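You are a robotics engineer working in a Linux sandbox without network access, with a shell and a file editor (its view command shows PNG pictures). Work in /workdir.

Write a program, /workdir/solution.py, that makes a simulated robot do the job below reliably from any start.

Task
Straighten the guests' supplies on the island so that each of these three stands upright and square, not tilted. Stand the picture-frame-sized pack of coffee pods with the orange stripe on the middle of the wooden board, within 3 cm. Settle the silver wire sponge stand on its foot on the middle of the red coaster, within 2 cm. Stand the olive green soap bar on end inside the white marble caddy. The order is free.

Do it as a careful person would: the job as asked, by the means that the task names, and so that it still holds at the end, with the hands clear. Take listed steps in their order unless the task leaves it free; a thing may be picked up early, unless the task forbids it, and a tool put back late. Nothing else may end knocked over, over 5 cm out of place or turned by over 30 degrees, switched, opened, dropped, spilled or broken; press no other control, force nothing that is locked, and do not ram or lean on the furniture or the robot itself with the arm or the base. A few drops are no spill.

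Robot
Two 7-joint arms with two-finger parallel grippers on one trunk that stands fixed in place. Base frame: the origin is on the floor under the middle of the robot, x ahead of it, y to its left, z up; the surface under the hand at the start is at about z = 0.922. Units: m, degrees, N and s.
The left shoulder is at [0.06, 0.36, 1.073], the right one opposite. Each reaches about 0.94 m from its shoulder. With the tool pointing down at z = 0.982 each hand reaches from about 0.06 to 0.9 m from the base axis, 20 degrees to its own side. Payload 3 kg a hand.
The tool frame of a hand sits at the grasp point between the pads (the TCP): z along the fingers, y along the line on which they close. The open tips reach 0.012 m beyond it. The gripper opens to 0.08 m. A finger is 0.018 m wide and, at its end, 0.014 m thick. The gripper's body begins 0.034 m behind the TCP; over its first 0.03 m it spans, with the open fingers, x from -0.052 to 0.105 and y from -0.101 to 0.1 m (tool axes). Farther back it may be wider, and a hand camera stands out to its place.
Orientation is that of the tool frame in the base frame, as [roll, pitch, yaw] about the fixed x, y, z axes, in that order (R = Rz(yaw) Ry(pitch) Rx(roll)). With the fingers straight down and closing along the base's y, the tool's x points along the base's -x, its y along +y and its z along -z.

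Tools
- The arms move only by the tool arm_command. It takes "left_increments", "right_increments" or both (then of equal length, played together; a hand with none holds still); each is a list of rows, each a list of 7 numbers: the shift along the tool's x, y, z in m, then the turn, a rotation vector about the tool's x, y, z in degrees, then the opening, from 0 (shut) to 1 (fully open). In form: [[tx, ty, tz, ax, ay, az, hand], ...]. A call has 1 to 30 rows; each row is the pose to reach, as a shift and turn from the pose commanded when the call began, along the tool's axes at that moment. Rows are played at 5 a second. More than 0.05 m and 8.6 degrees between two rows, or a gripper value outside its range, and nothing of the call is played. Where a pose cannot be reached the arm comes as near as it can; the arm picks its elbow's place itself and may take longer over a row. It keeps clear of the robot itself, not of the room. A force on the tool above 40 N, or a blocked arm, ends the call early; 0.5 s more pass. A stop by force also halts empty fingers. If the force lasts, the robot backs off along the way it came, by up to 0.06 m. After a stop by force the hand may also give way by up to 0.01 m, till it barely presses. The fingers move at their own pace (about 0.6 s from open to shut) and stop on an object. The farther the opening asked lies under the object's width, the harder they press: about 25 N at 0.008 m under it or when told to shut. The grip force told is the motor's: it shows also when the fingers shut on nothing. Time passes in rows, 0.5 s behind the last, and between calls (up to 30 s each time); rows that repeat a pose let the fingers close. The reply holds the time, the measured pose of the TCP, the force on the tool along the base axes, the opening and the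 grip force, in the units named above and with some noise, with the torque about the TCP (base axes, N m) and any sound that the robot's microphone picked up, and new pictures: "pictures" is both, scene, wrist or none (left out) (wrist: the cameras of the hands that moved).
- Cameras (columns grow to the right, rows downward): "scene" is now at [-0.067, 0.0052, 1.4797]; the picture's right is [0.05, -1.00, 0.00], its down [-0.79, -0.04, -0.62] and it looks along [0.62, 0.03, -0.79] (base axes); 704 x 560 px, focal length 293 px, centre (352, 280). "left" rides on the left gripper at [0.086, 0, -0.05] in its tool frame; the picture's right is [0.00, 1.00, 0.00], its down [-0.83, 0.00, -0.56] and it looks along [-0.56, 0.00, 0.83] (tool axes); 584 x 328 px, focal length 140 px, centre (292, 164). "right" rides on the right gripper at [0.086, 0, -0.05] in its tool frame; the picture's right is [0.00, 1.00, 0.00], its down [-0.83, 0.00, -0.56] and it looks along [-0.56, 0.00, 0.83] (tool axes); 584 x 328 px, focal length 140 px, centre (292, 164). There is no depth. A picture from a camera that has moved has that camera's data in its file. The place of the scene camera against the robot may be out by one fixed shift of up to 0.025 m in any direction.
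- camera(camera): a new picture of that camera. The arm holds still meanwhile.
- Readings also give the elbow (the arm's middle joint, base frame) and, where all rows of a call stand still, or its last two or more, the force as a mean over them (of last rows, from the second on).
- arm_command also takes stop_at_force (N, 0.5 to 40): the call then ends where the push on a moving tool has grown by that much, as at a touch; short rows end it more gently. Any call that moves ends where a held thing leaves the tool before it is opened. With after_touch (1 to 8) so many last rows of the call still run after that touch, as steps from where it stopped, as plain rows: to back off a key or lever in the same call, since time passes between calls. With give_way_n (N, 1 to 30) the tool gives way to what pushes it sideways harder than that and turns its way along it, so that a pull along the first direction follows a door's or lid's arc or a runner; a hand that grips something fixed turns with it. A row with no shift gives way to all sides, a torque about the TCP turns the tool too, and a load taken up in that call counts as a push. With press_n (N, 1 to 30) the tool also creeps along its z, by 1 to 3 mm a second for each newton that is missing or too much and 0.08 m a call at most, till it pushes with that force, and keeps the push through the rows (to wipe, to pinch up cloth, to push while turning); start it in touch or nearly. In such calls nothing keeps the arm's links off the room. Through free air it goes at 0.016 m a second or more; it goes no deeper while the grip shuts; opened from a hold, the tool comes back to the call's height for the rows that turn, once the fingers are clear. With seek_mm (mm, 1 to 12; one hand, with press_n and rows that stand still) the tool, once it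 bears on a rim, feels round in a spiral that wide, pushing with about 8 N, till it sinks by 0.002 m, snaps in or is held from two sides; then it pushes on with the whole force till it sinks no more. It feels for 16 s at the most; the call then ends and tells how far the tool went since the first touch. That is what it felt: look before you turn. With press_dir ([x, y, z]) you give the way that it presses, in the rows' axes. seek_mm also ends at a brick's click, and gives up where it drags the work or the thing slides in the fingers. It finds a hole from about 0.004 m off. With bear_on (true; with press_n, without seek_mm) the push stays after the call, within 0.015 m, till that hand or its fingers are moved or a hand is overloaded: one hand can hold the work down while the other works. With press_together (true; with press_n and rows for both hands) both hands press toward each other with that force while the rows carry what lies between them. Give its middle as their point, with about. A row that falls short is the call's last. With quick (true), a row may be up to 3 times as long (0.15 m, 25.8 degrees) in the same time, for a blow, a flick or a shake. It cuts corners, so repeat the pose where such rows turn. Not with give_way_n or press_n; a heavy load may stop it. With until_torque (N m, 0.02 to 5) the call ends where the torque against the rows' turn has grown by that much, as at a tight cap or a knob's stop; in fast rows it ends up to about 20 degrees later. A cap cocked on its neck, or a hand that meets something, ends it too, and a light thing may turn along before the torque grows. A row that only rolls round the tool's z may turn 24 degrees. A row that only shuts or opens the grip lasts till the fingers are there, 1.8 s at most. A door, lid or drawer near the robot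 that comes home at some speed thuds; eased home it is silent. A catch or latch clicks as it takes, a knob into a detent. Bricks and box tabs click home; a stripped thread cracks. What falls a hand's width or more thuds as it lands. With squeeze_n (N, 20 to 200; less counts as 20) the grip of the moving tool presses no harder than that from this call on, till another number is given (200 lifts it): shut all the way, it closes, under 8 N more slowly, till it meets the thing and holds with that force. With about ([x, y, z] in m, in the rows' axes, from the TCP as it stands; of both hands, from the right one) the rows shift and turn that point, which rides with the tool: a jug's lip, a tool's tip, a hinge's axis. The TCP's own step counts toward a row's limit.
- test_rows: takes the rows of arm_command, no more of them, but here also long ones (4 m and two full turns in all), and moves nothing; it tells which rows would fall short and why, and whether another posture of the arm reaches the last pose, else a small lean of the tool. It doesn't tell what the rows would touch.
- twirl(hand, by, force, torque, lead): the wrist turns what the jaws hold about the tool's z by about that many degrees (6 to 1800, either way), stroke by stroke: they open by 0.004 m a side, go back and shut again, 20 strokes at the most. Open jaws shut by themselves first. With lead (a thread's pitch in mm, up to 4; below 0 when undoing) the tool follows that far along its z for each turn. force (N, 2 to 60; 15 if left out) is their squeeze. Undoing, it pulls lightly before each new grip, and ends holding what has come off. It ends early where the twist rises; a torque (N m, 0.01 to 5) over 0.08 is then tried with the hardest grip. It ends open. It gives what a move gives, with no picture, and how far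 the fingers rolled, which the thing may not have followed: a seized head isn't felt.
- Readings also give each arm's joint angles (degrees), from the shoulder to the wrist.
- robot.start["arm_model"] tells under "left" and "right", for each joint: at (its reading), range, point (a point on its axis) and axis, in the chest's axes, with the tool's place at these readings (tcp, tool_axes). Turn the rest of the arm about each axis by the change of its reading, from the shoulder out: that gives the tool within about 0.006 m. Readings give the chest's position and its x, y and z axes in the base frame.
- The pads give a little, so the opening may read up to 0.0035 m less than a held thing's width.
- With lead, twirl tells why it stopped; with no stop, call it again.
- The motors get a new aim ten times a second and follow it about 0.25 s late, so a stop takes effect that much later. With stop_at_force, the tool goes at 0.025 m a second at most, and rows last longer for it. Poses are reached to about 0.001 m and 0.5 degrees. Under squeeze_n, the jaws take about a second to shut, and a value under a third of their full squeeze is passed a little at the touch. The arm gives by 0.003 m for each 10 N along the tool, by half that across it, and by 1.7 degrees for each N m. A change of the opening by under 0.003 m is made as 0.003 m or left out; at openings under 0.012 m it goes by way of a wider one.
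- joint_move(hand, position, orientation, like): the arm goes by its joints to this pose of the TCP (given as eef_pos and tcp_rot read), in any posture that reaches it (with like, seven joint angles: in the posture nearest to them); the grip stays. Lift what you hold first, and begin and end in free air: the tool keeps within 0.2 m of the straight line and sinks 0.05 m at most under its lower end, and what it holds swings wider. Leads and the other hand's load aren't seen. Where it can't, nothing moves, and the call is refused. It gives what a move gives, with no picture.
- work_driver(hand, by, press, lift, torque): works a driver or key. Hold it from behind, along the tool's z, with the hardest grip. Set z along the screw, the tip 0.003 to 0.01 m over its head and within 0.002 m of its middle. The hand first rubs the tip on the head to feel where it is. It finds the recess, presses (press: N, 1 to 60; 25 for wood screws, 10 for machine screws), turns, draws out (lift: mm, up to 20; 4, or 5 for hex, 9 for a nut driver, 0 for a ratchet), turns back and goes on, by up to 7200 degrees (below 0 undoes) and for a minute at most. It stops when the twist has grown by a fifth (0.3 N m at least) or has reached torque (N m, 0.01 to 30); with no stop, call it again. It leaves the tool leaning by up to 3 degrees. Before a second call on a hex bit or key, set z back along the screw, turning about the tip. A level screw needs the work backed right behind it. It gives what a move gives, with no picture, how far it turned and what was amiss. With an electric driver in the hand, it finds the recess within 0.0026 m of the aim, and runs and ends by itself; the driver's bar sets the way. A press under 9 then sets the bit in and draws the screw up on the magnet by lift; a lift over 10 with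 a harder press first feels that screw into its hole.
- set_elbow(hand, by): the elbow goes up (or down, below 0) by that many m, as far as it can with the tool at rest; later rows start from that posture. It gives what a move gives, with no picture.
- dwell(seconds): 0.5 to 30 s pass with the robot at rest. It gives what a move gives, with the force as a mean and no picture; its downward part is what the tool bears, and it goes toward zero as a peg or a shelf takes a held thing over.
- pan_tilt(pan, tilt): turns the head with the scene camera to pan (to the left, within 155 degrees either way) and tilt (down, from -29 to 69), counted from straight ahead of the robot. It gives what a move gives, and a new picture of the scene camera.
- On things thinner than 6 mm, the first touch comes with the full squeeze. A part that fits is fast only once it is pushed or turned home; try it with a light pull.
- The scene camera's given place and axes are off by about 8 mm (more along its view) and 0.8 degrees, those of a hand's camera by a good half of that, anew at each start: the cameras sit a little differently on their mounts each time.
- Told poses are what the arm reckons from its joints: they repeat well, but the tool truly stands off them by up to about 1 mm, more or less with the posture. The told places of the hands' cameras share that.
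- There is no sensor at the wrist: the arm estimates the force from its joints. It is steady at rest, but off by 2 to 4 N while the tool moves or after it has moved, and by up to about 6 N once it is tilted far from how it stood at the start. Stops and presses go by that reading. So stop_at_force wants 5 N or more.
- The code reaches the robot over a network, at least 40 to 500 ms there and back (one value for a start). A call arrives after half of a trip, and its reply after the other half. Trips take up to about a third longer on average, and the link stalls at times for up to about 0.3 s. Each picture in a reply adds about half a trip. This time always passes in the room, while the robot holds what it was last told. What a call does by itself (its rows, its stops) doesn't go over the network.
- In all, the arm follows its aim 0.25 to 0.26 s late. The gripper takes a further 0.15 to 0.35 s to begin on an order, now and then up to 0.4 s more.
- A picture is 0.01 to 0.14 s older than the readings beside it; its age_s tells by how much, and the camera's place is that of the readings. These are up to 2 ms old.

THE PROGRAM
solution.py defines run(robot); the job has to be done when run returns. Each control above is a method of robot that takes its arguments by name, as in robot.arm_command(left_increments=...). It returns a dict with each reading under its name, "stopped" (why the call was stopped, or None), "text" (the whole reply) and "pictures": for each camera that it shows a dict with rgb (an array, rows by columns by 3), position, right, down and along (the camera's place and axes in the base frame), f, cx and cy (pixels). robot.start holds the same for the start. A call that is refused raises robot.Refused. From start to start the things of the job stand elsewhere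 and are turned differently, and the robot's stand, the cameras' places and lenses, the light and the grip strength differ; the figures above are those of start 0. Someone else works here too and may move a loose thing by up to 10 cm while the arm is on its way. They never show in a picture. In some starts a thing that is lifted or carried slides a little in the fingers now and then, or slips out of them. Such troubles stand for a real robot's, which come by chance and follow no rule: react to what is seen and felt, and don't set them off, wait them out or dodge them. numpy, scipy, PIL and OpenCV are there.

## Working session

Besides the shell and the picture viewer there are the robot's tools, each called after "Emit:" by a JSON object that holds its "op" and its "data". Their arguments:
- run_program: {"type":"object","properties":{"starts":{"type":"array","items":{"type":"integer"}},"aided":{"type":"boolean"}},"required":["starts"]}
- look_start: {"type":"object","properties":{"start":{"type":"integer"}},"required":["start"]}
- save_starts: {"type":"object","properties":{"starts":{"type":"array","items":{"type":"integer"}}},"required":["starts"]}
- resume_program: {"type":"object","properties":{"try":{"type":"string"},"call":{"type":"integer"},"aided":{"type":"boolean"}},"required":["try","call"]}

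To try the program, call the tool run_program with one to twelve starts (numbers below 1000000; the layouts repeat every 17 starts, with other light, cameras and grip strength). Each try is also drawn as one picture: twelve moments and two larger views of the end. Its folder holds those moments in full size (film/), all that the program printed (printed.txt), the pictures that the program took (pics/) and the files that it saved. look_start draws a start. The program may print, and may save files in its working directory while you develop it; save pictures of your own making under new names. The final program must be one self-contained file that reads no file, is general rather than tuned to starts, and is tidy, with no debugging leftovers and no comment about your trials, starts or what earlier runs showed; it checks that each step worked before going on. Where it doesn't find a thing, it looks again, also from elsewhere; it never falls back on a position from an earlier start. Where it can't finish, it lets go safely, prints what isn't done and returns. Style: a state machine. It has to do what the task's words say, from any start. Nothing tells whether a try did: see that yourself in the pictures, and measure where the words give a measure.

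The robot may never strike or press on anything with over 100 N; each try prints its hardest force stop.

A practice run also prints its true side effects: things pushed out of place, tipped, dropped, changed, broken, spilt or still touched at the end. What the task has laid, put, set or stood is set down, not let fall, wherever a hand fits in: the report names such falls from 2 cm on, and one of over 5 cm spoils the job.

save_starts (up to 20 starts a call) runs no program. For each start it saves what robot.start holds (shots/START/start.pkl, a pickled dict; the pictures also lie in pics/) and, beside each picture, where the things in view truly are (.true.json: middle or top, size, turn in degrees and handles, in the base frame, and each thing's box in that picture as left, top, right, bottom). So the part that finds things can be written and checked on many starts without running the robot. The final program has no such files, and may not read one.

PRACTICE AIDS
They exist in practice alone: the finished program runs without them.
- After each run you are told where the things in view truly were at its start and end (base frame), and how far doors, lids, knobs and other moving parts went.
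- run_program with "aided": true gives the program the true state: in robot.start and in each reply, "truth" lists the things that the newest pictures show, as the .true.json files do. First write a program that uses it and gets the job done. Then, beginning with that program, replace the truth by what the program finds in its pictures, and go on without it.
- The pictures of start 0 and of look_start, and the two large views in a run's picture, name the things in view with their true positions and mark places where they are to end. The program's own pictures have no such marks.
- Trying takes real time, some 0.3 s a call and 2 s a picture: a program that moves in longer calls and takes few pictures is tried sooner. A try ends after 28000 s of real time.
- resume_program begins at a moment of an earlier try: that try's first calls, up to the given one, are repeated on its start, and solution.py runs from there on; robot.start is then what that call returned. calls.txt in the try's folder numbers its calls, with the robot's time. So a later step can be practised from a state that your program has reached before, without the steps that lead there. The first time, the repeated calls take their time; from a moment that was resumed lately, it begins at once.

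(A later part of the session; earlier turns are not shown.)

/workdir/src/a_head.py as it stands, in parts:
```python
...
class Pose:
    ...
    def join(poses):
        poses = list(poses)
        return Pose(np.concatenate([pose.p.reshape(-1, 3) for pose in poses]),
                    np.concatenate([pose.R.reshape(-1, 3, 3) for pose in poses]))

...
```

Emit:
{"op": "run_program", "data": {"starts": [1000,1001,1002,1003,1004,1005,1006,1007,1008,1009,1010,1011]}}

```text
start 1000: the program ran to its end; ended at 214 s after 109 calls; force stops 0; side effects: none; picture: runs/011_start1000/film.png
truly, at the start (base frame, m): pack of refillable pods middle [0.394, 0.16, 1.004], turned -90.0 degrees; serving board top [0.527, -0.131, 0.944], turned -13.0 degrees; wire sponge stand middle [0.271, 0.166, 1.014], turned 171.0 degrees; silicone coaster middle [0.429, 0.36, 0.924], turned 86.0 degrees; olive soap bar middle [0.536, 0.121, 0.968], turned -100.0 degrees; marble caddy well top [0.647, 0.141, 0.929], turned -90.0 degrees; wooden board middle [0.527, -0.131, 0.933], turned -13.0 degrees; marble caddy middle [0.647, 0.141, 0.985], turned -90.0 degrees; bottle stopper middle [0.63, 0.162, 0.975], turned -96.0 degrees; bottle stopper middle [0.661, 0.193, 0.983], turned -96.0 degrees; sprung end of the grey-tipped tension rod middle [0.35, 0.517, 0.93], slid to -0.0 (shut 0.0, open 0.05); hand towel middle [0.575, 0.648, 0.933], its own corners [[0.487, 0.51, 0.925], [0.494, 0.507, 0.93], [0.501, 0.509, 0.936], [0.488, 0.525, 0.941]], 26% lying open
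truly, at the end (base frame, m): pack of refillable pods middle [0.527, -0.131, 1.026], turned -103.0 degrees; serving board top [0.527, -0.131, 0.944], turned -13.0 degrees; wire sponge stand middle [0.436, 0.352, 1.019], turned 177.0 degrees; silicone coaster middle [0.429, 0.36, 0.924], turned 86.0 degrees; olive soap bar middle [0.646, 0.115, 0.975], turned -180.0 degrees; sprung end of the grey-tipped tension rod middle [0.35, 0.517, 0.93], slid to -0.0 (shut 0.0, open 0.05); white-tipped tension rod middle [0.403, -0.369, 0.885], turned 0.0 degrees; wooden board middle [0.527, -0.131, 0.933], turned -13.0 degrees; sprung end of the white-tipped tension rod middle [0.592, -0.369, 0.885], slid to -0.0 (shut 0.0, open 0.05); bottle stopper middle [0.661, 0.193, 0.983], turned -96.0 degrees; bottle stopper middle [0.63, 0.162, 0.975], turned -96.0 degrees; hand towel middle [0.575, 0.648, 0.933], its own corners [[0.487, 0.51, 0.925], [0.494, 0.507, 0.93], [0.501, 0.509, 0.936], [0.488, 0.525, 0.941]], 26% lying open
truly, parts that move: sprung end of the grey-tipped tension rod slides from 0 (shut) to 50 (open) mm: -0 at the start, -0 to -0 on the way, -0 at the end; sprung end of the white-tipped tension rod slides from 0 (shut) to 50 (open) mm: -0 at the start, -0 to -0 on the way, -0 at the end; right island drawer slides from 0 (shut) to 300 (open) mm: 0 at the start, 0 to 0 on the way, 0 at the end; left island drawer slides from 0 (shut) to 300 (open) mm: 0 at the start, 0 to 0 on the way, 0 at the end

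start 1001: the program ran to its end; ended at 218 s after 114 calls; force stops 0; side effects: none; picture: runs/011_start1001/film.png
truly, at the start (base frame, m): pack of refillable pods middle [0.321, 0.294, 1.004], turned -90.0 degrees; serving board top [0.426, -0.109, 0.944], turned -90.0 degrees; wire sponge stand middle [0.236, -0.062, 1.014], turned -123.0 degrees; silicone coaster middle [0.385, 0.148, 0.924], turned -31.0 degrees; olive soap bar middle [0.582, 0.301, 0.968], turned 101.0 degrees; marble caddy well top [0.596, 0.141, 0.929], turned -90.0 degrees; wooden board middle [0.426, -0.109, 0.933], turned -90.0 degrees; bottle stopper middle [0.61, 0.193, 0.983], turned -96.0 degrees; marble caddy middle [0.596, 0.141, 0.985], turned -90.0 degrees; bottle stopper middle [0.579, 0.162, 0.975], turned -96.0 degrees; hand towel middle [0.739, 0.449, 0.928], its own corners [[0.651, 0.167, 0.925], [0.654, 0.167, 0.931], [0.657, 0.724, 0.931], [0.654, 0.727, 0.925]], 53% lying open; sprung end of the grey-tipped tension rod middle [0.3, 0.517, 0.93], slid to -0.0 (shut 0.0, open 0.05); hand towel middle [0.525, 0.649, 0.933], its own corners [[0.436, 0.51, 0.925], [0.444, 0.507, 0.93], [0.451, 0.509, 0.936], [0.438, 0.525, 0.941]], 26% lying open; sprung end of the white-tipped tension rod middle [0.542, -0.369, 0.885], slid to -0.0 (shut 0.0, open 0.05); white-tipped tension rod middle [0.353, -0.369, 0.885], turned 0.0 degrees
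truly, at the end (base frame, m): pack of refillable pods middle [0.427, -0.109, 1.026], turned -90.0 degrees; serving board top [0.427, -0.109, 0.944], turned -90.0 degrees; wire sponge stand middle [0.398, 0.154, 1.019], turned -122.0 degrees; silicone coaster middle [0.385, 0.148, 0.924], turned -31.0 degrees; olive soap bar middle [0.597, 0.116, 0.975], turned -180.0 degrees; sprung end of the grey-tipped tension rod middle [0.3, 0.517, 0.93], slid to -0.0 (shut 0.0, open 0.05); white-tipped tension rod middle [0.353, -0.369, 0.885], turned 0.0 degrees; wooden board middle [0.427, -0.109, 0.933], turned -90.0 degrees; sprung end of the white-tipped tension rod middle [0.542, -0.369, 0.885], slid to -0.0 (shut 0.0, open 0.05); bottle stopper middle [0.61, 0.193, 0.983], turned -96.0 degrees; bottle stopper middle [0.579, 0.162, 0.975], turned -96.0 degrees; hand towel middle [0.525, 0.649, 0.933], its own corners [[0.436, 0.51, 0.925], [0.444, 0.507, 0.93], [0.451, 0.509, 0.936], [0.438, 0.525, 0.941]], 26% lying open; marble caddy middle [0.596, 0.141, 0.985], turned -90.0 degrees
truly, parts that move: sprung end of the grey-tipped tension rod slides from 0 (shut) to 50 (open) mm: -0 at the start, -0 to -0 on the way, -0 at the end; sprung end of the white-tipped tension rod slides from 0 (shut) to 50 (open) mm: -0 at the start, -0 to -0 on the way, -0 at the end; right island drawer slides from 0 (shut) to 300 (open) mm: 0 at the start, 0 to 0 on the way, 0 at the end; left island drawer slides from 0 (shut) to 300 (open) mm: 0 at the start, 0 to 0 on the way, 0 at the end

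start 1002: the program ran to its end; ended at 322 s after 178 calls; force stops 0; side effects: none; picture: runs/011_start1002/film.png
truly, at the start (base frame, m): pack of refillable pods middle [0.44, 0.073, 1.004], turned -90.0 degrees; serving board top [0.411, -0.236, 0.944], turned 28.0 degrees; wire sponge stand middle [0.355, 0.024, 1.014], turned 3.0 degrees; silicone coaster middle [0.244, 0.195, 0.924], turned 173.0 degrees; olive soap bar middle [0.61, 0.225, 0.968], turned -76.0 degrees; marble caddy well top [0.596, 0.041, 0.929], turned -90.0 degrees; marble caddy middle [0.596, 0.041, 0.985], turned -90.0 degrees; bottle stopper middle [0.579, 0.062, 0.975], turned -96.0 degrees; wooden board middle [0.411, -0.236, 0.933], turned 28.0 degrees; bottle stopper middle [0.61, 0.093, 0.983], turned -96.0 degrees; hand towel middle [0.739, 0.349, 0.928], its own corners [[0.651, 0.067, 0.925], [0.654, 0.067, 0.931], [0.657, 0.624, 0.931], [0.654, 0.627, 0.925]], 53% lying open; hand towel middle [0.525, 0.549, 0.933], its own corners [[0.436, 0.41, 0.925], [0.444, 0.407, 0.93], [0.451, 0.409, 0.936], [0.438, 0.425, 0.941]], 26% lying open
truly, at the end (base frame, m): pack of refillable pods middle [0.411, -0.234, 1.026], turned -62.0 degrees; serving board top [0.411, -0.236, 0.944], turned 28.0 degrees; wire sponge stand middle [0.253, 0.205, 1.019], turned -98.0 degrees; silicone coaster middle [0.244, 0.195, 0.924], turned 173.0 degrees; olive soap bar middle [0.597, 0.013, 0.975], turned 0.0 degrees; wooden board middle [0.411, -0.236, 0.933], turned 28.0 degrees; sprung end of the grey-tipped tension rod middle [0.3, 0.417, 0.93], slid to -0.0 (shut 0.0, open 0.05); hand towel middle [0.525, 0.549, 0.933], its own corners [[0.436, 0.41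, 0.925], [0.444, 0.407, 0.93], [0.451, 0.409, 0.936], [0.438, 0.425, 0.941]], 26% lying open; grey-tipped tension rod middle [0.3, 0.605, 0.93], turned -90.0 degrees; white-tipped tension rod middle [0.353, -0.469, 0.885], turned 0.0 degrees; sprung end of the white-tipped tension rod middle [0.542, -0.469, 0.885], slid to -0.0 (shut 0.0, open 0.05)
truly, parts that move: sprung end of the grey-tipped tension rod slides from 0 (shut) to 50 (open) mm: -0 at the start, -0 to -0 on the way, -0 at the end; sprung end of the white-tipped tension rod slides from 0 (shut) to 50 (open) mm: -0 at the start, -0 to -0 on the way, -0 at the end; left island drawer slides from 0 (shut) to 300 (open) mm: 0 at the start, 0 to 0 on the way, 0 at the end; right island drawer slides from 0 (shut) to 300 (open) mm: 0 at the start, 0 to 0 on the way, 0 at the end

start 1003: the program ran to its end; ended at 337 s after 175 calls; force stops 0; side effects: none; picture: runs/011_start1003/film.png
truly, at the start (base frame, m): pack of refillable pods middle [0.319, -0.012, 1.004], turned -90.0 degrees; serving board top [0.527, -0.179, 0.944], turned -90.0 degrees; wire sponge stand middle [0.342, -0.143, 1.014], turned -13.0 degrees; silicone coaster middle [0.274, 0.117, 0.924], turned -32.0 degrees; olive soap bar middle [0.369, 0.342, 0.968], turned -136.0 degrees; marble caddy well top [0.646, 0.091, 0.929], turned -90.0 degrees; bottle stopper middle [0.66, 0.143, 0.983], turned -96.0 degrees; bottle stopper middle [0.629, 0.112, 0.975], turned -96.0 degrees; marble caddy middle [0.646, 0.091, 0.985], turned -90.0 degrees; wooden board middle [0.527, -0.179, 0.933], turned -90.0 degrees; hand towel middle [0.789, 0.399, 0.928], its own corners [[0.701, 0.117, 0.925],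 [0.704, 0.117, 0.931], [0.707, 0.674, 0.931], [0.704, 0.677, 0.925]], 53% lying open
truly, at the end (base frame, m): pack of refillable pods middle [0.527, -0.177, 1.026], turned -90.0 degrees; serving board top [0.527, -0.179, 0.944], turned -90.0 degrees; wire sponge stand middle [0.27, 0.13, 1.019], turned -33.0 degrees; silicone coaster middle [0.274, 0.117, 0.924], turned -32.0 degrees; olive soap bar middle [0.647, 0.063, 0.975], turned -180.0 degrees; sprung end of the grey-tipped tension rod middle [0.35, 0.467, 0.93], slid to -0.0 (shut 0.0, open 0.05); wooden board middle [0.527, -0.179, 0.933], turned -90.0 degrees; white-tipped tension rod middle [0.403, -0.419, 0.885], turned 0.0 degrees; hand towel middle [0.575, 0.599, 0.933], its own corners [[0.486, 0.46, 0.925], [0.494, 0.457, 0.93], [0.501, 0.459, 0.936], [0.488, 0.475, 0.941]], 26% lying open; grey-tipped tension rod middle [0.35, 0.655, 0.93], turned -90.0 degrees; sprung end of the white-tipped tension rod middle [0.592, -0.419, 0.885], slid to -0.0 (shut 0.0, open 0.05)
truly, parts that move: sprung end of the grey-tipped tension rod slides from 0 (shut) to 50 (open) mm: -0 at the start, -0 to -0 on the way, -0 at the end; sprung end of the white-tipped tension rod slides from 0 (shut) to 50 (open) mm: -0 at the start, -0 to -0 on the way, -0 at the end; right island drawer slides from 0 (shut) to 300 (open) mm: 0 at the start, 0 to 0 on the way, 0 at the end; left island drawer slides from 0 (shut) to 300 (open) mm: 0 at the start, 0 to 0 on the way, 0 at the end

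start 1004: the program ran to its end; ended at 266 s after 117 calls; force stops 0; side effects: none; picture: runs/011_start1004/film.png
truly, at the start (base frame, m): pack of refillable pods middle [0.391, 0.196, 1.004], turned -90.0 degrees; serving board top [0.556, -0.135, 0.944], turned -174.0 degrees; wire sponge stand middle [0.306, 0.118, 1.014], turned 6.0 degrees; silicone coaster middle [0.301, 0.35, 0.924], turned -142.0 degrees; olive soap bar middle [0.441, 0.299, 0.968], turned -166.0 degrees; marble caddy well top [0.647, 0.141, 0.929], turned -90.0 degrees; sprung end of the grey-tipped tension rod middle [0.35, 0.517, 0.93], slid to -0.0 (shut 0.0, open 0.05); wooden board middle [0.556, -0.135, 0.933], turned -174.0 degrees; bottle stopper middle [0.661, 0.193, 0.983], turned -96.0 degrees; bottle stopper middle [0.63, 0.162, 0.975], turned -96.0 degrees; marble caddy middle [0.647, 0.141, 0.985], turned -90.0 degrees; hand towel middle [0.575, 0.648, 0.933], its own corners [[0.487, 0.51, 0.925], [0.494, 0.507, 0.93], [0.501, 0.509, 0.936], [0.488, 0.525, 0.941]], 26% lying open; grey-tipped tension rod middle [0.35, 0.705, 0.93], turned -90.0 degrees; hand towel middle [0.789, 0.449, 0.928], its own corners [[0.701, 0.167, 0.925], [0.704, 0.167, 0.931], [0.707, 0.724, 0.931], [0.705, 0.726, 0.925]], 53% lying open
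truly, at the end (base frame, m): pack of refillable pods middle [0.556, -0.134, 1.026], turned -84.0 degrees; serving board top [0.556, -0.135, 0.944], turned -174.0 degrees; wire sponge stand middle [0.299, 0.363, 1.019], turned -53.0 degrees; silicone coaster middle [0.301, 0.35, 0.924], turned -142.0 degrees; olive soap bar middle [0.647, 0.115, 0.975], turned -179.0 degrees; sprung end of the grey-tipped tension rod middle [0.35, 0.517, 0.93], slid to -0.0 (shut 0.0, open 0.05); white-tipped tension rod middle [0.403, -0.369, 0.885], turned 0.0 degrees; wooden board middle [0.556, -0.135, 0.933], turned -174.0 degrees; sprung end of the white-tipped tension rod middle [0.592, -0.369, 0.885], slid to -0.0 (shut 0.0, open 0.05); bottle stopper middle [0.661, 0.193, 0.983], turned -96.0 degrees; bottle stopper middle [0.63, 0.162, 0.975], turned -96.0 degrees; hand towel middle [0.575, 0.648, 0.933], its own corners [[0.487, 0.51, 0.925], [0.494, 0.507, 0.93], [0.501, 0.509, 0.936], [0.488, 0.525, 0.941]], 26% lying open
truly, parts that move: sprung end of the grey-tipped tension rod slides from 0 (shut) to 50 (open) mm: -0 at the start, -0 to -0 on the way, -0 at the end; sprung end of the white-tipped tension rod slides from 0 (shut) to 50 (open) mm: -0 at the start, -0 to -0 on the way, -0 at the end; left island drawer slides from 0 (shut) to 300 (open) mm: 0 at the start, 0 to 0 on the way, 0 at the end; right island drawer slides from 0 (shut) to 300 (open) mm: 0 at the start, 0 to 0 on the way, 0 at the end

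start 1005: the program ran to its end; ended at 247 s after 117 calls; force stops 0; side effects: none; picture: runs/011_start1005/film.png
truly, at the start (base frame, m): pack of refillable pods middle [0.49, 0.071, 1.004], turned -90.0 degrees; serving board top [0.426, -0.209, 0.944], turned -90.0 degrees; wire sponge stand middle [0.236, -0.187, 1.014], turned -132.0 degrees; silicone coaster middle [0.37, 0.06, 0.924], turned -35.0 degrees; olive soap bar middle [0.187, 0.18, 0.968], turned -96.0 degrees; marble caddy well top [0.597, 0.041, 0.929], turned -90.0 degrees; wooden board middle [0.426, -0.209, 0.933], turned -90.0 degrees; bottle stopper middle [0.611, 0.093, 0.983], turned -96.0 degrees; bottle stopper middle [0.58, 0.062, 0.975], turned -96.0 degrees; marble caddy middle [0.597, 0.041, 0.985], turned -90.0 degrees; sprung end of the grey-tipped tension rod middle [0.3, 0.417, 0.93], slid to -0.0 (shut 0.0, open 0.05); hand towel middle [0.739, 0.349, 0.928], its own corners [[0.651, 0.067, 0.925], [0.654, 0.067, 0.931], [0.657, 0.624, 0.931], [0.655, 0.626, 0.925]], 53% lying open; sprung end of the white-tipped tension rod middle [0.542, -0.469, 0.885], slid to -0.0 (shut 0.0, open 0.05); white-tipped tension rod middle [0.353, -0.469, 0.885], turned 0.0 degrees; hand towel middle [0.525, 0.548, 0.933], its own corners [[0.437, 0.41, 0.925], [0.444, 0.407, 0.93], [0.451, 0.409, 0.936], [0.438, 0.425, 0.941]], 26% lying open
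truly, at the end (base frame, m): pack of refillable pods middle [0.426, -0.208, 1.026], turned -90.0 degrees; serving board top [0.426, -0.209, 0.944], turned -90.0 degrees; wire sponge stand middle [0.383, 0.063, 1.019], turned -126.0 degrees; silicone coaster middle [0.37, 0.06, 0.924], turned -35.0 degrees; olive soap bar middle [0.597, 0.012, 0.975], turned 180.0 degrees; wooden board middle [0.426, -0.209, 0.933], turned -90.0 degrees; sprung end of the grey-tipped tension rod middle [0.3, 0.417, 0.93], slid to -0.0 (shut 0.0, open 0.05); hand towel middle [0.525, 0.548, 0.933], its own corners [[0.437, 0.41, 0.925], [0.444, 0.407, 0.93], [0.451, 0.409, 0.936], [0.438, 0.425, 0.941]], 26% lying open; grey-tipped tension rod middle [0.3, 0.605, 0.93], turned -90.0 degrees; white-tipped tension rod middle [0.353, -0.469, 0.885], turned 0.0 degrees; sprung end of the white-tipped tension rod middle [0.542, -0.469, 0.885], slid to -0.0 (shut 0.0, open 0.05)
truly, parts that move: sprung end of the grey-tipped tension rod slides from 0 (shut) to 50 (open) mm: -0 at the start, -0 to -0 on the way, -0 at the end; sprung end of the white-tipped tension rod slides from 0 (shut) to 50 (open) mm: -0 at the start, -0 to -0 on the way, -0 at the end; left island drawer slides from 0 (shut) to 300 (open) mm: 0 at the start, 0 to 0 on the way, 0 at the end; right island drawer slides from 0 (shut) to 300 (open) mm: 0 at the start, 0 to 0 on the way, 0 at the end

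start 1006: the program ran to its end; ended at 237 s after 118 calls; force stops 0; side effects: none; picture: runs/011_start1006/film.png
truly, at the start (base frame, m): pack of refillable pods middle [0.474, 0.159, 1.004], turned -90.0 degrees; serving board top [0.481, -0.258, 0.944], turned -175.0 degrees; wire sponge stand middle [0.27, 0.075, 1.014], turned 39.0 degrees; silicone coaster middle [0.28, 0.251, 0.924], turned 85.0 degrees; olive soap bar middle [0.581, 0.372, 0.968], turned 171.0 degrees; marble caddy well top [0.597, 0.091, 0.929], turned -90.0 degrees; marble caddy middle [0.597, 0.091, 0.985], turned -90.0 degrees; bottle stopper middle [0.58, 0.112, 0.975], turned -96.0 degrees; bottle stopper middle [0.611, 0.143, 0.983], turned -96.0 degrees; wooden board middle [0.481, -0.258, 0.933], turned -175.0 degrees; sprung end of the grey-tipped tension rod middle [0.3, 0.467, 0.93], slid to -0.0 (shut 0.0, open 0.05); hand towel middle [0.525, 0.598, 0.933], its own corners [[0.437, 0.46, 0.925], [0.444, 0.457, 0.93], [0.451, 0.459, 0.936], [0.438, 0.475, 0.941]], 26% lying open; hand towel middle [0.739, 0.399, 0.928], its own corners [[0.651, 0.117, 0.925], [0.654, 0.117, 0.931], [0.657, 0.674, 0.931], [0.655, 0.676, 0.925]], 53% lying open
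truly, at the end (base frame, m): pack of refillable pods middle [0.481, -0.258, 1.026], turned -85.0 degrees; serving board top [0.481, -0.258, 0.944], turned -175.0 degrees; wire sponge stand middle [0.27, 0.261, 1.019], turned -6.0 degrees; silicone coaster middle [0.28, 0.251, 0.924], turned 85.0 degrees; olive soap bar middle [0.593, 0.064, 0.975], turned 180.0 degrees; wooden board middle [0.481, -0.258, 0.933], turned -175.0 degrees; sprung end of the grey-tipped tension rod middle [0.3, 0.467, 0.93], slid to -0.0 (shut 0.0, open 0.05); white-tipped tension rod middle [0.353, -0.419, 0.885], turned 0.0 degrees; hand towel middle [0.525, 0.598, 0.933], its own corners [[0.437, 0.46, 0.925], [0.444, 0.457, 0.93], [0.451, 0.459, 0.936], [0.438, 0.475, 0.941]], 26% lying open; sprung end of the white-tipped tension rod middle [0.542, -0.419, 0.885], slid to -0.0 (shut 0.0, open 0.05); bottle stopper middle [0.611, 0.143, 0.983], turned -96.0 degrees; grey-tipped tension rod middle [0.3, 0.655, 0.93], turned -90.0 degrees; bottle stopper middle [0.58, 0.112, 0.975], turned -96.0 degrees
truly, parts that move: sprung end of the grey-tipped tension rod slides from 0 (shut) to 50 (open) mm: -0 at the start, -0 to -0 on the way, -0 at the end; sprung end of the white-tipped tension rod slides from 0 (shut) to 50 (open) mm: -0 at the start, -0 to -0 on the way, -0 at the end; left island drawer slides from 0 (shut) to 300 (open) mm: 0 at the start, 0 to 0 on the way, 0 at the end; right island drawer slides from 0 (shut) to 300 (open) mm: 0 at the start, 0 to 0 on the way, 0 at the end

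start 1007: the program ran to its end; ended at 376 s after 210 calls; force stops 0; side effects: none; picture: runs/011_start1007/film.png
truly, at the start (base frame, m): pack of refillable pods middle [0.257, 0.123, 1.004], turned -90.0 degrees; serving board top [0.538, -0.26, 0.944], turned 88.0 degrees; wire sponge stand middle [0.308, -0.18, 1.014], turned -50.0 degrees; silicone coaster middle [0.343, 0.271, 0.924], turned -77.0 degrees; olive soap bar middle [0.39, 0.042, 0.968], turned -7.0 degrees; marble caddy well top [0.646, 0.041, 0.929], turned -90.0 degrees; wooden board middle [0.538, -0.26, 0.933], turned 88.0 degrees; bottle stopper middle [0.66, 0.093, 0.983], turned -96.0 degrees; bottle stopper middle [0.629, 0.062, 0.975], turned -96.0 degrees; marble caddy middle [0.646, 0.041, 0.985], turned -90.0 degrees; sprung end of the grey-tipped tension rod middle [0.35, 0.417, 0.93], slid to -0.0 (shut 0.0, open 0.05); hand towel middle [0.789, 0.349, 0.928], its own corners [[0.701, 0.067, 0.925], [0.704, 0.067, 0.931], [0.707, 0.624, 0.931], [0.704, 0.627, 0.925]], 53% lying open; sprung end of the white-tipped tension rod middle [0.592, -0.469, 0.885], slid to -0.0 (shut 0.0, open 0.05); hand towel middle [0.575, 0.549, 0.933], its own corners [[0.486, 0.41, 0.925], [0.494, 0.407, 0.93], [0.501, 0.409, 0.936], [0.488, 0.425, 0.941]], 26% lying open; white-tipped tension rod middle [0.403, -0.469, 0.885], turned 0.0 degrees
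truly, at the end (base frame, m): pack of refillable pods middle [0.538, -0.259, 1.026], turned -92.0 degrees; serving board top [0.538, -0.26, 0.944], turned 89.0 degrees; wire sponge stand middle [0.348, 0.283, 1.019], turned -77.0 degrees; silicone coaster middle [0.343, 0.271, 0.924], turned -77.0 degrees; olive soap bar middle [0.647, 0.013, 0.975], turned 0.0 degrees; sprung end of the grey-tipped tension rod middle [0.35, 0.417, 0.93], slid to -0.0 (shut 0.0, open 0.05); wooden board middle [0.538, -0.26, 0.933], turned 89.0 degrees; hand towel middle [0.575, 0.549, 0.933], its own corners [[0.486, 0.41, 0.925], [0.494, 0.407, 0.93], [0.501, 0.409, 0.936], [0.488, 0.425, 0.941]], 26% lying open; grey-tipped tension rod middle [0.35, 0.605, 0.93], turned -90.0 degrees; white-tipped tension rod middle [0.403, -0.469, 0.885], turned 0.0 degrees; sprung end of the white-tipped tension rod middle [0.592, -0.469, 0.885], slid to -0.0 (shut 0.0, open 0.05)
truly, parts that move: sprung end of the grey-tipped tension rod slides from 0 (shut) to 50 (open) mm: -0 at the start, -0 to -0 on the way, -0 at the end; sprung end of the white-tipped tension rod slides from 0 (shut) to 50 (open) mm: -0 at the start, -0 to -0 on the way, -0 at the end; right island drawer slides from 0 (shut) to 300 (open) mm: 0 at the start, 0 to 0 on the way, 0 at the end; left island drawer slides from 0 (shut) to 300 (open) mm: 0 at the start, 0 to 0 on the way, 0 at the end

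start 1008: the program ran to its end; ended at 238 s after 118 calls; force stops 0; side effects: none; picture: runs/011_start1008/film.png
truly, at the start (base frame, m): pack of refillable pods middle [0.295, 0.176, 1.004], turned -90.0 degrees; serving board top [0.476, -0.209, 0.944], turned -90.0 degrees; wire sponge stand middle [0.267, -0.165, 1.014], turned 67.0 degrees; silicone coaster middle [0.265, 0.045, 0.924], turned 144.0 degrees; olive soap bar middle [0.491, 0.362, 0.968], turned -151.0 degrees; marble caddy well top [0.647, 0.041, 0.929], turned -90.0 degrees; bottle stopper middle [0.661, 0.093, 0.983], turned -96.0 degrees; bottle stopper middle [0.63, 0.062, 0.975], turned -96.0 degrees; wooden board middle [0.476, -0.209, 0.933], turned -90.0 degrees; sprung end of the grey-tipped tension rod middle [0.35, 0.417, 0.93], slid to -0.0 (shut 0.0, open 0.05); marble caddy middle [0.647, 0.041, 0.985], turned -90.0 degrees; hand towel middle [0.575, 0.548, 0.933], its own corners [[0.487, 0.41, 0.925], [0.494, 0.407, 0.93], [0.501, 0.409, 0.936], [0.488, 0.425, 0.941]], 26% lying open; hand towel middle [0.789, 0.349, 0.928], its own corners [[0.701, 0.067, 0.925], [0.704, 0.067, 0.931], [0.707, 0.624, 0.931], [0.705, 0.626, 0.925]], 53% lying open; sprung end of the white-tipped tension rod middle [0.592, -0.469, 0.885], slid to -0.0 (shut 0.0, open 0.05)
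truly, at the end (base frame, m): pack of refillable pods middle [0.476, -0.208, 1.026], turned -90.0 degrees; serving board top [0.476, -0.209, 0.944], turned -90.0 degrees; wire sponge stand middle [0.253, 0.043, 1.019], turned 54.0 degrees; silicone coaster middle [0.265, 0.045, 0.924], turned 144.0 degrees; olive soap bar middle [0.646, 0.013, 0.975], turned -180.0 degrees; sprung end of the grey-tipped tension rod middle [0.35, 0.417, 0.93], slid to -0.0 (shut 0.0, open 0.05); wooden board middle [0.476, -0.209, 0.933], turned -90.0 degrees; hand towel middle [0.575, 0.548, 0.933], its own corners [[0.487, 0.41, 0.925], [0.494, 0.407, 0.93], [0.501, 0.409, 0.936], [0.488, 0.425, 0.941]], 26% lying open; grey-tipped tension rod middle [0.35, 0.605, 0.93], turned -90.0 degrees; white-tipped tension rod middle [0.403, -0.469, 0.885], turned 0.0 degrees; sprung end of the white-tipped tension rod middle [0.592, -0.469, 0.885], slid to -0.0 (shut 0.0, open 0.05)
truly, parts that move: sprung end of the grey-tipped tension rod slides from 0 (shut) to 50 (open) mm: -0 at the start, -0 to -0 on the way, -0 at the end; sprung end of the white-tipped tension rod slides from 0 (shut) to 50 (open) mm: -0 at the start, -0 to -0 on the way, -0 at the end; left island drawer slides from 0 (shut) to 300 (open) mm: 0 at the start, 0 to 0 on the way, 0 at the end; right island drawer slides from 0 (shut) to 300 (open) mm: 0 at the start, 0 to 0 on the way, 0 at the end

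start 1009: the program ran to its end; ended at 223 s after 117 calls; force stops 0; side effects: none; picture: runs/011_start1009/film.png
truly, at the start (base frame, m): pack of refillable pods middle [0.48, 0.255, 1.004], turned -90.0 degrees; serving board top [0.484, -0.187, 0.944], turned -84.0 degrees; wire sponge stand middle [0.247, -0.15, 1.014], turned -175.0 degrees; silicone coaster middle [0.312, 0.076, 0.924], turned 103.0 degrees; olive soap bar middle [0.352, 0.326, 0.968], turned 101.0 degrees; marble caddy well top [0.597, 0.091, 0.929], turned -90.0 degrees; wooden board middle [0.484, -0.187, 0.933], turned -84.0 degrees; sprung end of the grey-tipped tension rod middle [0.3, 0.467, 0.93], slid to -0.0 (shut 0.0, open 0.05); bottle stopper middle [0.611, 0.143, 0.983], turned -96.0 degrees; hand towel middle [0.525, 0.598, 0.933], its own corners [[0.437, 0.46, 0.925], [0.444, 0.457, 0.93], [0.451, 0.459, 0.936], [0.438, 0.475, 0.941]], 26% lying open; marble caddy middle [0.597, 0.091, 0.985], turned -90.0 degrees; bottle stopper middle [0.58, 0.112, 0.975], turned -96.0 degrees; hand towel middle [0.739, 0.399, 0.928], its own corners [[0.651, 0.117, 0.925], [0.654, 0.117, 0.931], [0.657, 0.674, 0.931], [0.655, 0.676, 0.925]], 53% lying open; sprung end of the white-tipped tension rod middle [0.542, -0.419, 0.885], slid to -0.0 (shut 0.0, open 0.05); grey-tipped tension rod middle [0.3, 0.655, 0.93], turned -90.0 degrees
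truly, at the end (base frame, m): pack of refillable pods middle [0.483, -0.186, 1.026], turned -84.0 degrees; serving board top [0.484, -0.187, 0.944], turned -84.0 degrees; wire sponge stand middle [0.321, 0.069, 1.019], turned -165.0 degrees; silicone coaster middle [0.312, 0.076, 0.924], turned 103.0 degrees; olive soap bar middle [0.598, 0.064, 0.975], turned -180.0 degrees; sprung end of the grey-tipped tension rod middle [0.3, 0.467, 0.93], slid to -0.0 (shut 0.0, open 0.05); wooden board middle [0.484, -0.187, 0.933], turned -84.0 degrees; white-tipped tension rod middle [0.353, -0.419, 0.885], turned 0.0 degrees; hand towel middle [0.525, 0.598, 0.933], its own corners [[0.437, 0.46, 0.925], [0.444, 0.457, 0.93], [0.451, 0.459, 0.936], [0.438, 0.475, 0.941]], 26% lying open; sprung end of the white-tipped tension rod middle [0.542, -0.419, 0.885], slid to -0.0 (shut 0.0, open 0.05); bottle stopper middle [0.611, 0.143, 0.983], turned -96.0 degrees; grey-tipped tension rod middle [0.3, 0.655, 0.93], turned -90.0 degrees; bottle stopper middle [0.58, 0.112, 0.975], turned -96.0 degrees
truly, parts that move: sprung end of the grey-tipped tension rod slides from 0 (shut) to 50 (open) mm: -0 at the start, -0 to -0 on the way, -0 at the end; sprung end of the white-tipped tension rod slides from 0 (shut) to 50 (open) mm: -0 at the start, -0 to -0 on the way, -0 at the end; right island drawer slides from 0 (shut) to 300 (open) mm: 0 at the start, 0 to 0 on the way, 0 at the end; left island drawer slides from 0 (shut) to 300 (open) mm: 0 at the start, 0 to 0 on the way, 0 at the end

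start 1010: the program ran to its end; ended at 238 s after 119 calls; force stops 0; side effects: none; picture: runs/011_start1010/film.png
truly, at the start (base frame, m): pack of refillable pods middle [0.357, 0.13, 1.004], turned -90.0 degrees; serving board top [0.437, -0.201, 0.944], turned 93.0 degrees; wire sponge stand middle [0.215, 0.072, 1.014], turned 51.0 degrees; silicone coaster middle [0.271, 0.191, 0.924], turned 157.0 degrees; olive soap bar middle [0.549, 0.378, 0.968], turned 142.0 degrees; marble caddy well top [0.596, 0.091, 0.929], turned -90.0 degrees; marble caddy middle [0.596, 0.091, 0.985], turned -90.0 degrees; bottle stopper middle [0.579, 0.112, 0.975], turned -96.0 degrees; bottle stopper middle [0.61, 0.143, 0.983], turned -96.0 degrees; wooden board middle [0.437, -0.201, 0.933], turned 93.0 degrees; sprung end of the grey-tipped tension rod middle [0.3, 0.467, 0.93], slid to -0.0 (shut 0.0, open 0.05); hand towel middle [0.525, 0.599, 0.933], its own corners [[0.436, 0.46, 0.925], [0.444, 0.457, 0.93], [0.451, 0.459, 0.936], [0.438, 0.475, 0.941]], 26% lying open; hand towel middle [0.739, 0.399, 0.928], its own corners [[0.651, 0.117, 0.925], [0.654, 0.117, 0.931], [0.657, 0.674, 0.931], [0.654, 0.677, 0.925]], 53% lying open; right island drawer middle [0.331, -0.021, 0.784], slid to 0.0 (shut 0.0, open 0.3); grey-tipped tension rod middle [0.3, 0.655, 0.93], turned -90.0 degrees
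truly, at the end (base frame, m): pack of refillable pods middle [0.438, -0.201, 1.026], turned -87.0 degrees; serving board top [0.437, -0.201, 0.944], turned 93.0 degrees; wire sponge stand middle [0.277, 0.18, 1.019], turned 157.0 degrees; silicone coaster middle [0.271, 0.191, 0.924], turned 157.0 degrees; olive soap bar middle [0.597, 0.063, 0.975], turned -180.0 degrees; wooden board middle [0.437, -0.201, 0.933], turned 93.0 degrees; sprung end of the grey-tipped tension rod middle [0.3, 0.467, 0.93], slid to -0.0 (shut 0.0, open 0.05); white-tipped tension rod middle [0.353, -0.419, 0.885], turned 0.0 degrees; hand towel middle [0.525, 0.599, 0.933], its own corners [[0.436, 0.46, 0.925], [0.444, 0.457, 0.93], [0.451, 0.459, 0.936], [0.438, 0.475, 0.941]], 26% lying open; sprung end of the white-tipped tension rod middle [0.542, -0.419, 0.885], slid to -0.0 (shut 0.0, open 0.05); bottle stopper middle [0.61, 0.143, 0.983], turned -96.0 degrees; grey-tipped tension rod middle [0.3, 0.655, 0.93], turned -90.0 degrees; bottle stopper middle [0.579, 0.112, 0.975], turned -96.0 degrees
truly, parts that move: sprung end of the grey-tipped tension rod slides from 0 (shut) to 50 (open) mm: -0 at the start, -0 to -0 on the way, -0 at the end; right island drawer slides from 0 (shut) to 300 (open) mm: 0 at the start, 0 to 0 on the way, 0 at the end; sprung end of the white-tipped tension rod slides from 0 (shut) to 50 (open) mm: -0 at the start, -0 to -0 on the way, -0 at the end; left island drawer slides from 0 (shut) to 300 (open) mm: 0 at the start, 0 to 0 on the way, 0 at the end

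start 1011: the program ran to its end; ended at 229 s after 118 calls; force stops 0; side effects: none; picture: runs/011_start1011/film.png
truly, at the start (base frame, m): pack of refillable pods middle [0.408, 0.143, 1.004], turned -90.0 degrees; serving board top [0.76, -0.238, 0.944], turned 174.0 degrees; wire sponge stand middle [0.373, -0.128, 1.014], turned -135.0 degrees; silicone coaster middle [0.319, 0.065, 0.924], turned -162.0 degrees; olive soap bar middle [0.331, 0.271, 0.968], turned 47.0 degrees; marble caddy well top [0.696, -0.009, 0.929], turned -90.0 degrees; sprung end of the grey-tipped tension rod middle [0.4, 0.367, 0.93], slid to -0.0 (shut 0.0, open 0.05); bottle stopper middle [0.711, 0.043, 0.983], turned -96.0 degrees; hand towel middle [0.625, 0.498, 0.933], its own corners [[0.537, 0.36, 0.925], [0.544, 0.357, 0.93], [0.551, 0.359, 0.936], [0.538, 0.375, 0.941]], 26% lying open; wooden board middle [0.76, -0.238, 0.933], turned 174.0 degrees; bottle stopper middle [0.679, 0.012, 0.975], turned -96.0 degrees; marble caddy middle [0.696, -0.009, 0.985], turned -90.0 degrees; hand towel middle [0.839, 0.299, 0.928], its own corners [[0.751, 0.017, 0.925], [0.754, 0.017, 0.931], [0.757, 0.574, 0.931], [0.755, 0.576, 0.925]], 53% lying open; grey-tipped tension rod middle [0.4, 0.555, 0.93], turned -90.0 degrees
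truly, at the end (base frame, m): pack of refillable pods middle [0.759, -0.242, 1.026], turned -96.0 degrees; serving board top [0.76, -0.238, 0.944], turned 174.0 degrees; wire sponge stand middle [0.332, 0.059, 1.019], turned -162.0 degrees; silicone coaster middle [0.319, 0.065, 0.924], turned -162.0 degrees; olive soap bar middle [0.697, -0.038, 0.975], turned -180.0 degrees; sprung end of the grey-tipped tension rod middle [0.4, 0.367, 0.93], slid to -0.0 (shut 0.0, open 0.05); grey-tipped tension rod middle [0.4, 0.555, 0.93], turned -90.0 degrees; hand towel middle [0.625, 0.498, 0.933], its own corners [[0.537, 0.36, 0.925], [0.544, 0.357, 0.93], [0.551, 0.359, 0.936], [0.538, 0.375, 0.941]], 26% lying open; white-tipped tension rod middle [0.453, -0.519, 0.885], turned 0.0 degrees
truly, parts that move: sprung end of the grey-tipped tension rod slides from 0 (shut) to 50 (open) mm: -0 at the start, -0 to -0 on the way, -0 at the end; right island drawer slides from 0 (shut) to 300 (open) mm: 0 at the start, 0 to 0 on the way, 0 at the end; left island drawer slides from 0 (shut) to 300 (open) mm: 0 at the start, 0 to 0 on the way, 0 at the end; sprung end of the white-tipped tension rod slides from 0 (shut) to 50 (open) mm: -0 at the start, -0 to -0 on the way, -0 at the end
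```

```bash
cd /workdir; wc -c runs/011_*/printed.txt | tail -13 | tr -s ' \n' ' '; echo; ls runs/011_start1007; sed -n '1,2p;36,40p' runs/011_start1007/calls.txt | cut -c1-200; grep -c "left the tool" runs/011_*/calls.txt | tr '\n' ' '
```

```text
0 runs/011_start1000/printed.txt 0 runs/011_start1001/printed.txt 0 runs/011_start1002/printed.txt 0 runs/011_start1003/printed.txt 0 runs/011_start1004/printed.txt 0 runs/011_start1005/printed.txt 0 runs/011_start1006/printed.txt 0 runs/011_start1007/printed.txt 0 runs/011_start1008/printed.txt 0 runs/011_start1009/printed.txt 0 runs/011_start1010/printed.txt 0 runs/011_start1011/printed.txt 0 total 
calls.txt
film
film.png
pics
printed.txt
solution.py
1 1.3 s pan_tilt
2 1.6 s camera
36 76.1 s camera
37 76.4 s camera
38 79.1 s arm_command
39 83.8 s arm_command
40 87.3 s arm_command
runs/011_start1000/calls.txt:0 runs/011_start1001/calls.txt:0 runs/011_start1002/calls.txt:0 runs/011_start1003/calls.txt:0 runs/011_start1004/calls.txt:0 runs/011_start1005/calls.txt:0 runs/011_start1006/calls.txt:0 runs/011_start1007/calls.txt:0 runs/011_start1008/calls.txt:0 runs/011_start1009/calls.txt:0 runs/011_start1010/calls.txt:0 runs/011_start1011/calls.txt:0 
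```

View /workdir/runs/011_start1007/film.png

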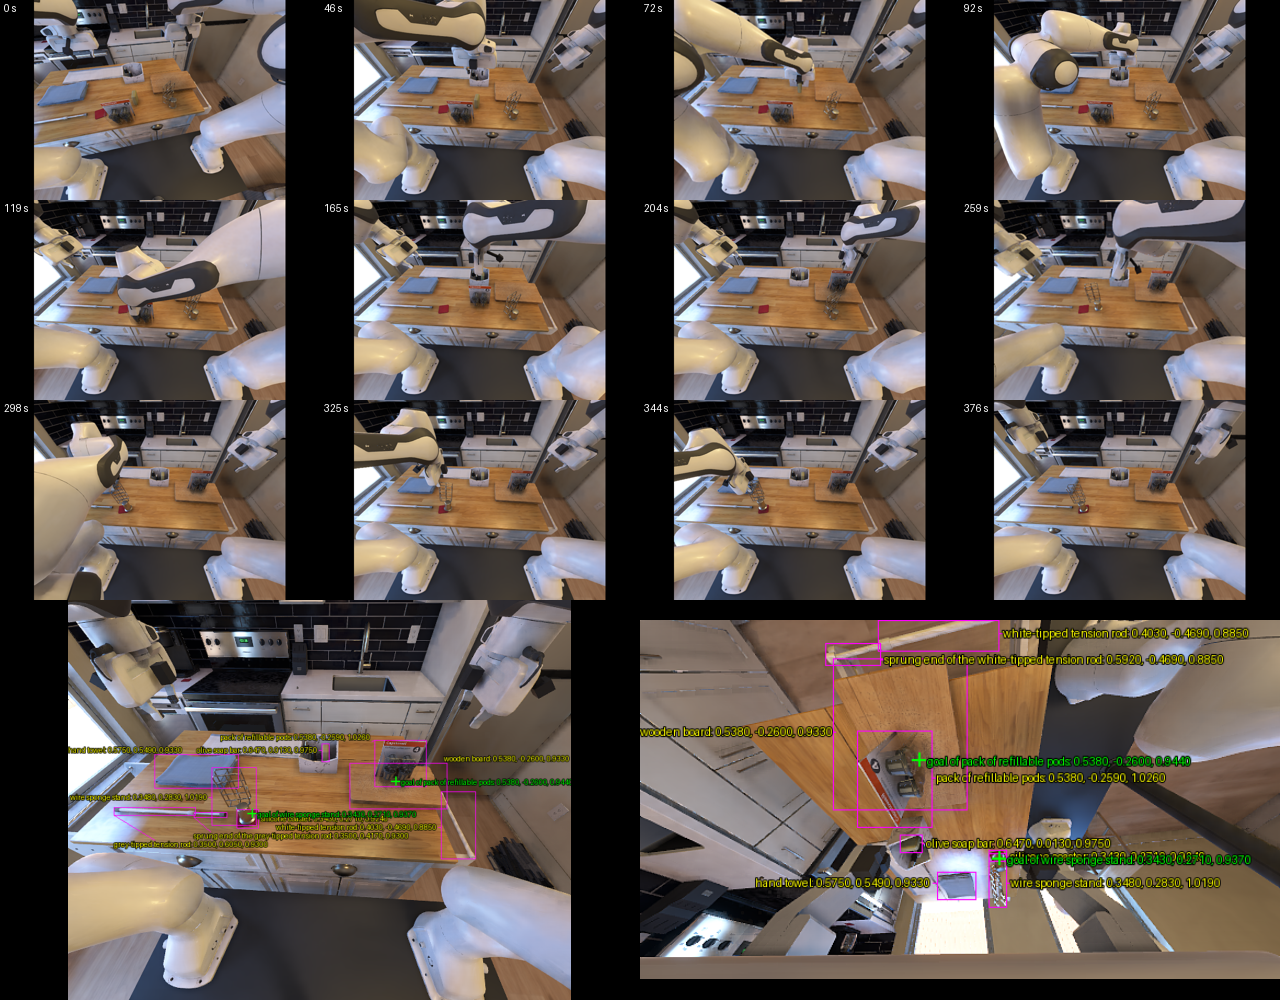

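```bash
cd /workdir; cat > dev/pat.py <<'E'
import sys,glob,re
for d in sorted(glob.glob('runs/'+sys.argv[1])):
    s=''.join(l.split()[3][0] for l in open(d+'/calls.txt'))
    seeks=[m.start()+1 for m in re.finditer(r'(?<=a)cca+cca+ccc',s)][1:-1]
    print(d[5:],len(s),'searches at calls',seeks, re.sub('a+',lambda m:str(len(m[0])),s).replace('ccc','L').replace('cc','h') if len(s)>125 else '')
E
python dev/pat.py '011_*'; ls runs/011_start1007/pics | head -8
```

```text
011_start1000 109 searches at calls [] 
011_start1001 114 searches at calls [] 
011_start1002 178 searches at calls [41] pL1h1h1L2L1L1L2L8h1h1L2L1L1L3L6L3L1L1L3L6L3L1L1L2L6L3L1L1L2L2L5L3h1h1L
011_start1003 175 searches at calls [36, 95] pL1h1h1L2L1L1L8h1h1L2L1L1L2L6L3L1L1L9h1h1L2L1L1L2L2L5L3L1L1L3L6L3h1h1L
011_start1004 117 searches at calls [] 
011_start1005 117 searches at calls [] 
011_start1006 118 searches at calls [] 
011_start1007 210 searches at calls [68, 130] pL1h1h1L2L1L1L2L2L5L3L1L1L8h1h1L2L1L1L3L6L3j1L1L1L9h1h1L2L1L1L2L6L2j1L1L1L2L2L6L2h1h1L
011_start1008 118 searches at calls [] 
011_start1009 117 searches at calls [] 
011_start1010 119 searches at calls [] 
011_start1011 118 searches at calls [] 
000_left.json
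000_left.png
000_right.json
000_right.png
000_scene.json
000_scene.png
001_scene.json
001_scene.png
```

```bash
cd /workdir; cat > dev/drops.py <<'E'
import sys,glob,re,cv2,numpy as np
rows=[]
for d in sorted(glob.glob('runs/'+sys.argv[1])):
    s=''.join(l.split()[3][0] for l in open(d+'/calls.txt'))
    pics=[p for p in sorted(glob.glob(d+'/pics/*.png')) if '/000_' not in p]; calls=[i for i,c in enumerate(s) if c in 'pc']; at=dict(zip(calls,pics))
    for m in list(re.finditer(r'(?<=a)cca+cca+ccc',s))[1:-1]:
        before=max(i for i in calls if i<m.start()); ims=[]
        if m.end()-1 not in at: print(d,'no picture',len(pics),len(calls)); continue
        for k in (before,m.end()-1):
            im=cv2.imread(at[k])[90:390,150:550].copy(); cv2.putText(im,f'{d[14:]} call {k+1}',(3,14),0,.5,(0,255,255),1); ims.append(im)
        rows.append(np.vstack(ims))
cv2.imwrite('dev/a.png',np.hstack(rows))
E
python dev/drops.py '011_*'
```

```text
(no output)
```

View /workdir/dev/a.png

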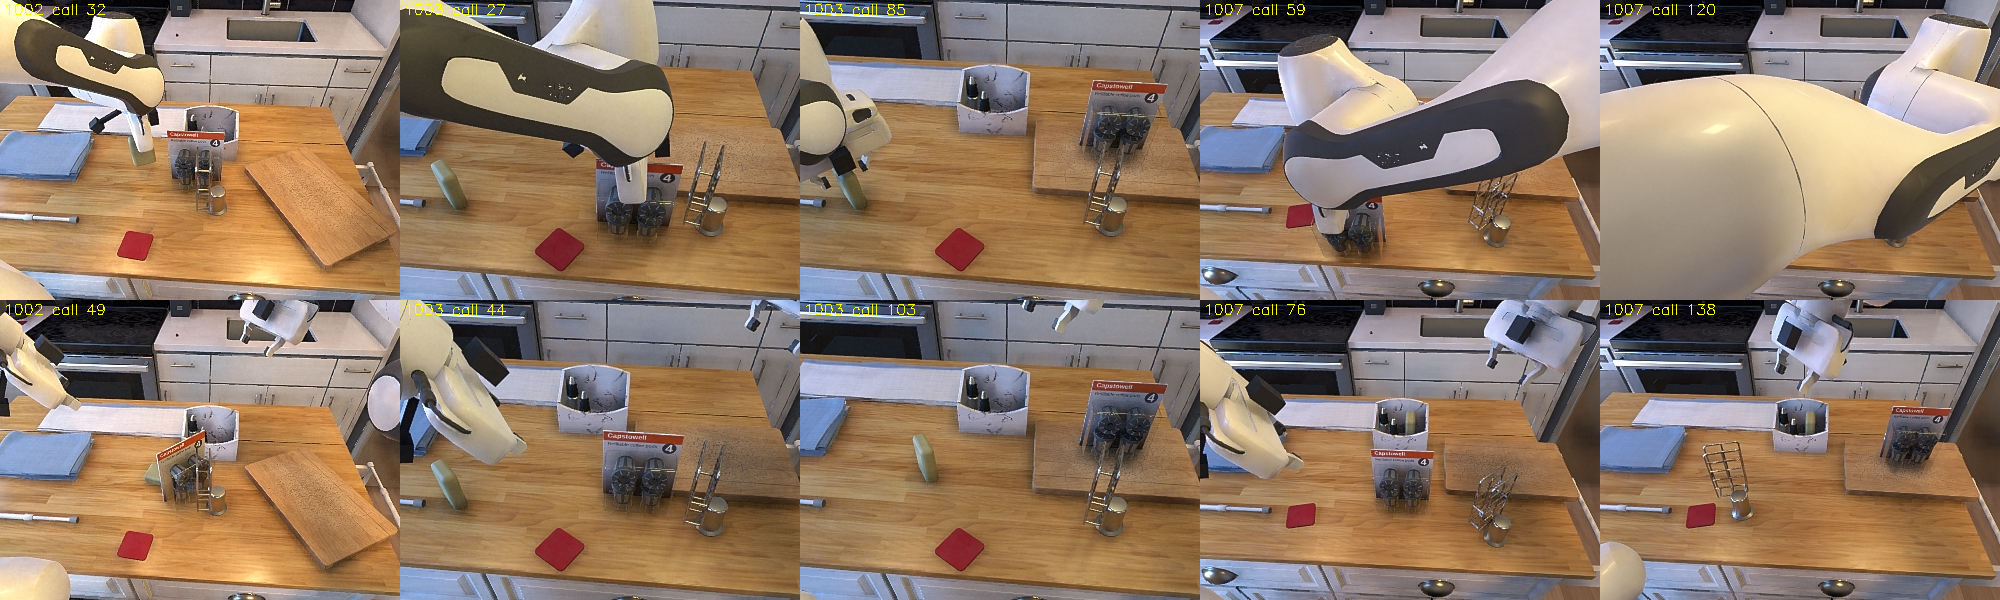

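```bash
cd /workdir; python - <<'E'
import glob,cv2,numpy as np
d='runs/011_start1002'
s=''.join(l.split()[3][0] for l in open(d+'/calls.txt'))
pics=[p for p in sorted(glob.glob(d+'/pics/*.png')) if '/000_' not in p]; at=dict(zip([i+1 for i,c in enumerate(s) if c in 'pc'],pics))
ims=[]
for k in (30,41,44,47):
    im=cv2.imread(at[k]); cv2.putText(im,f'call {k}',(3,14),0,.5,(0,255,255),1); ims.append(im)
cv2.imwrite('dev/a.png',np.vstack([np.hstack(ims[:2]),np.hstack(ims[2:])]))
E
sed -n 28,41p runs/011_start1002/calls.txt | tr '\n' ';'
```

```text
28 60.7 s arm_command;29 64.3 s arm_command;30 64.4 s camera;31 64.5 s camera;32 64.7 s camera;33 70.7 s arm_command;34 74.6 s arm_command;35 75.8 s arm_command;36 78.0 s arm_command;37 80.0 s arm_command;38 82.0 s arm_command;39 83.5 s arm_command;40 87.7 s arm_command;41 87.8 s camera;
```

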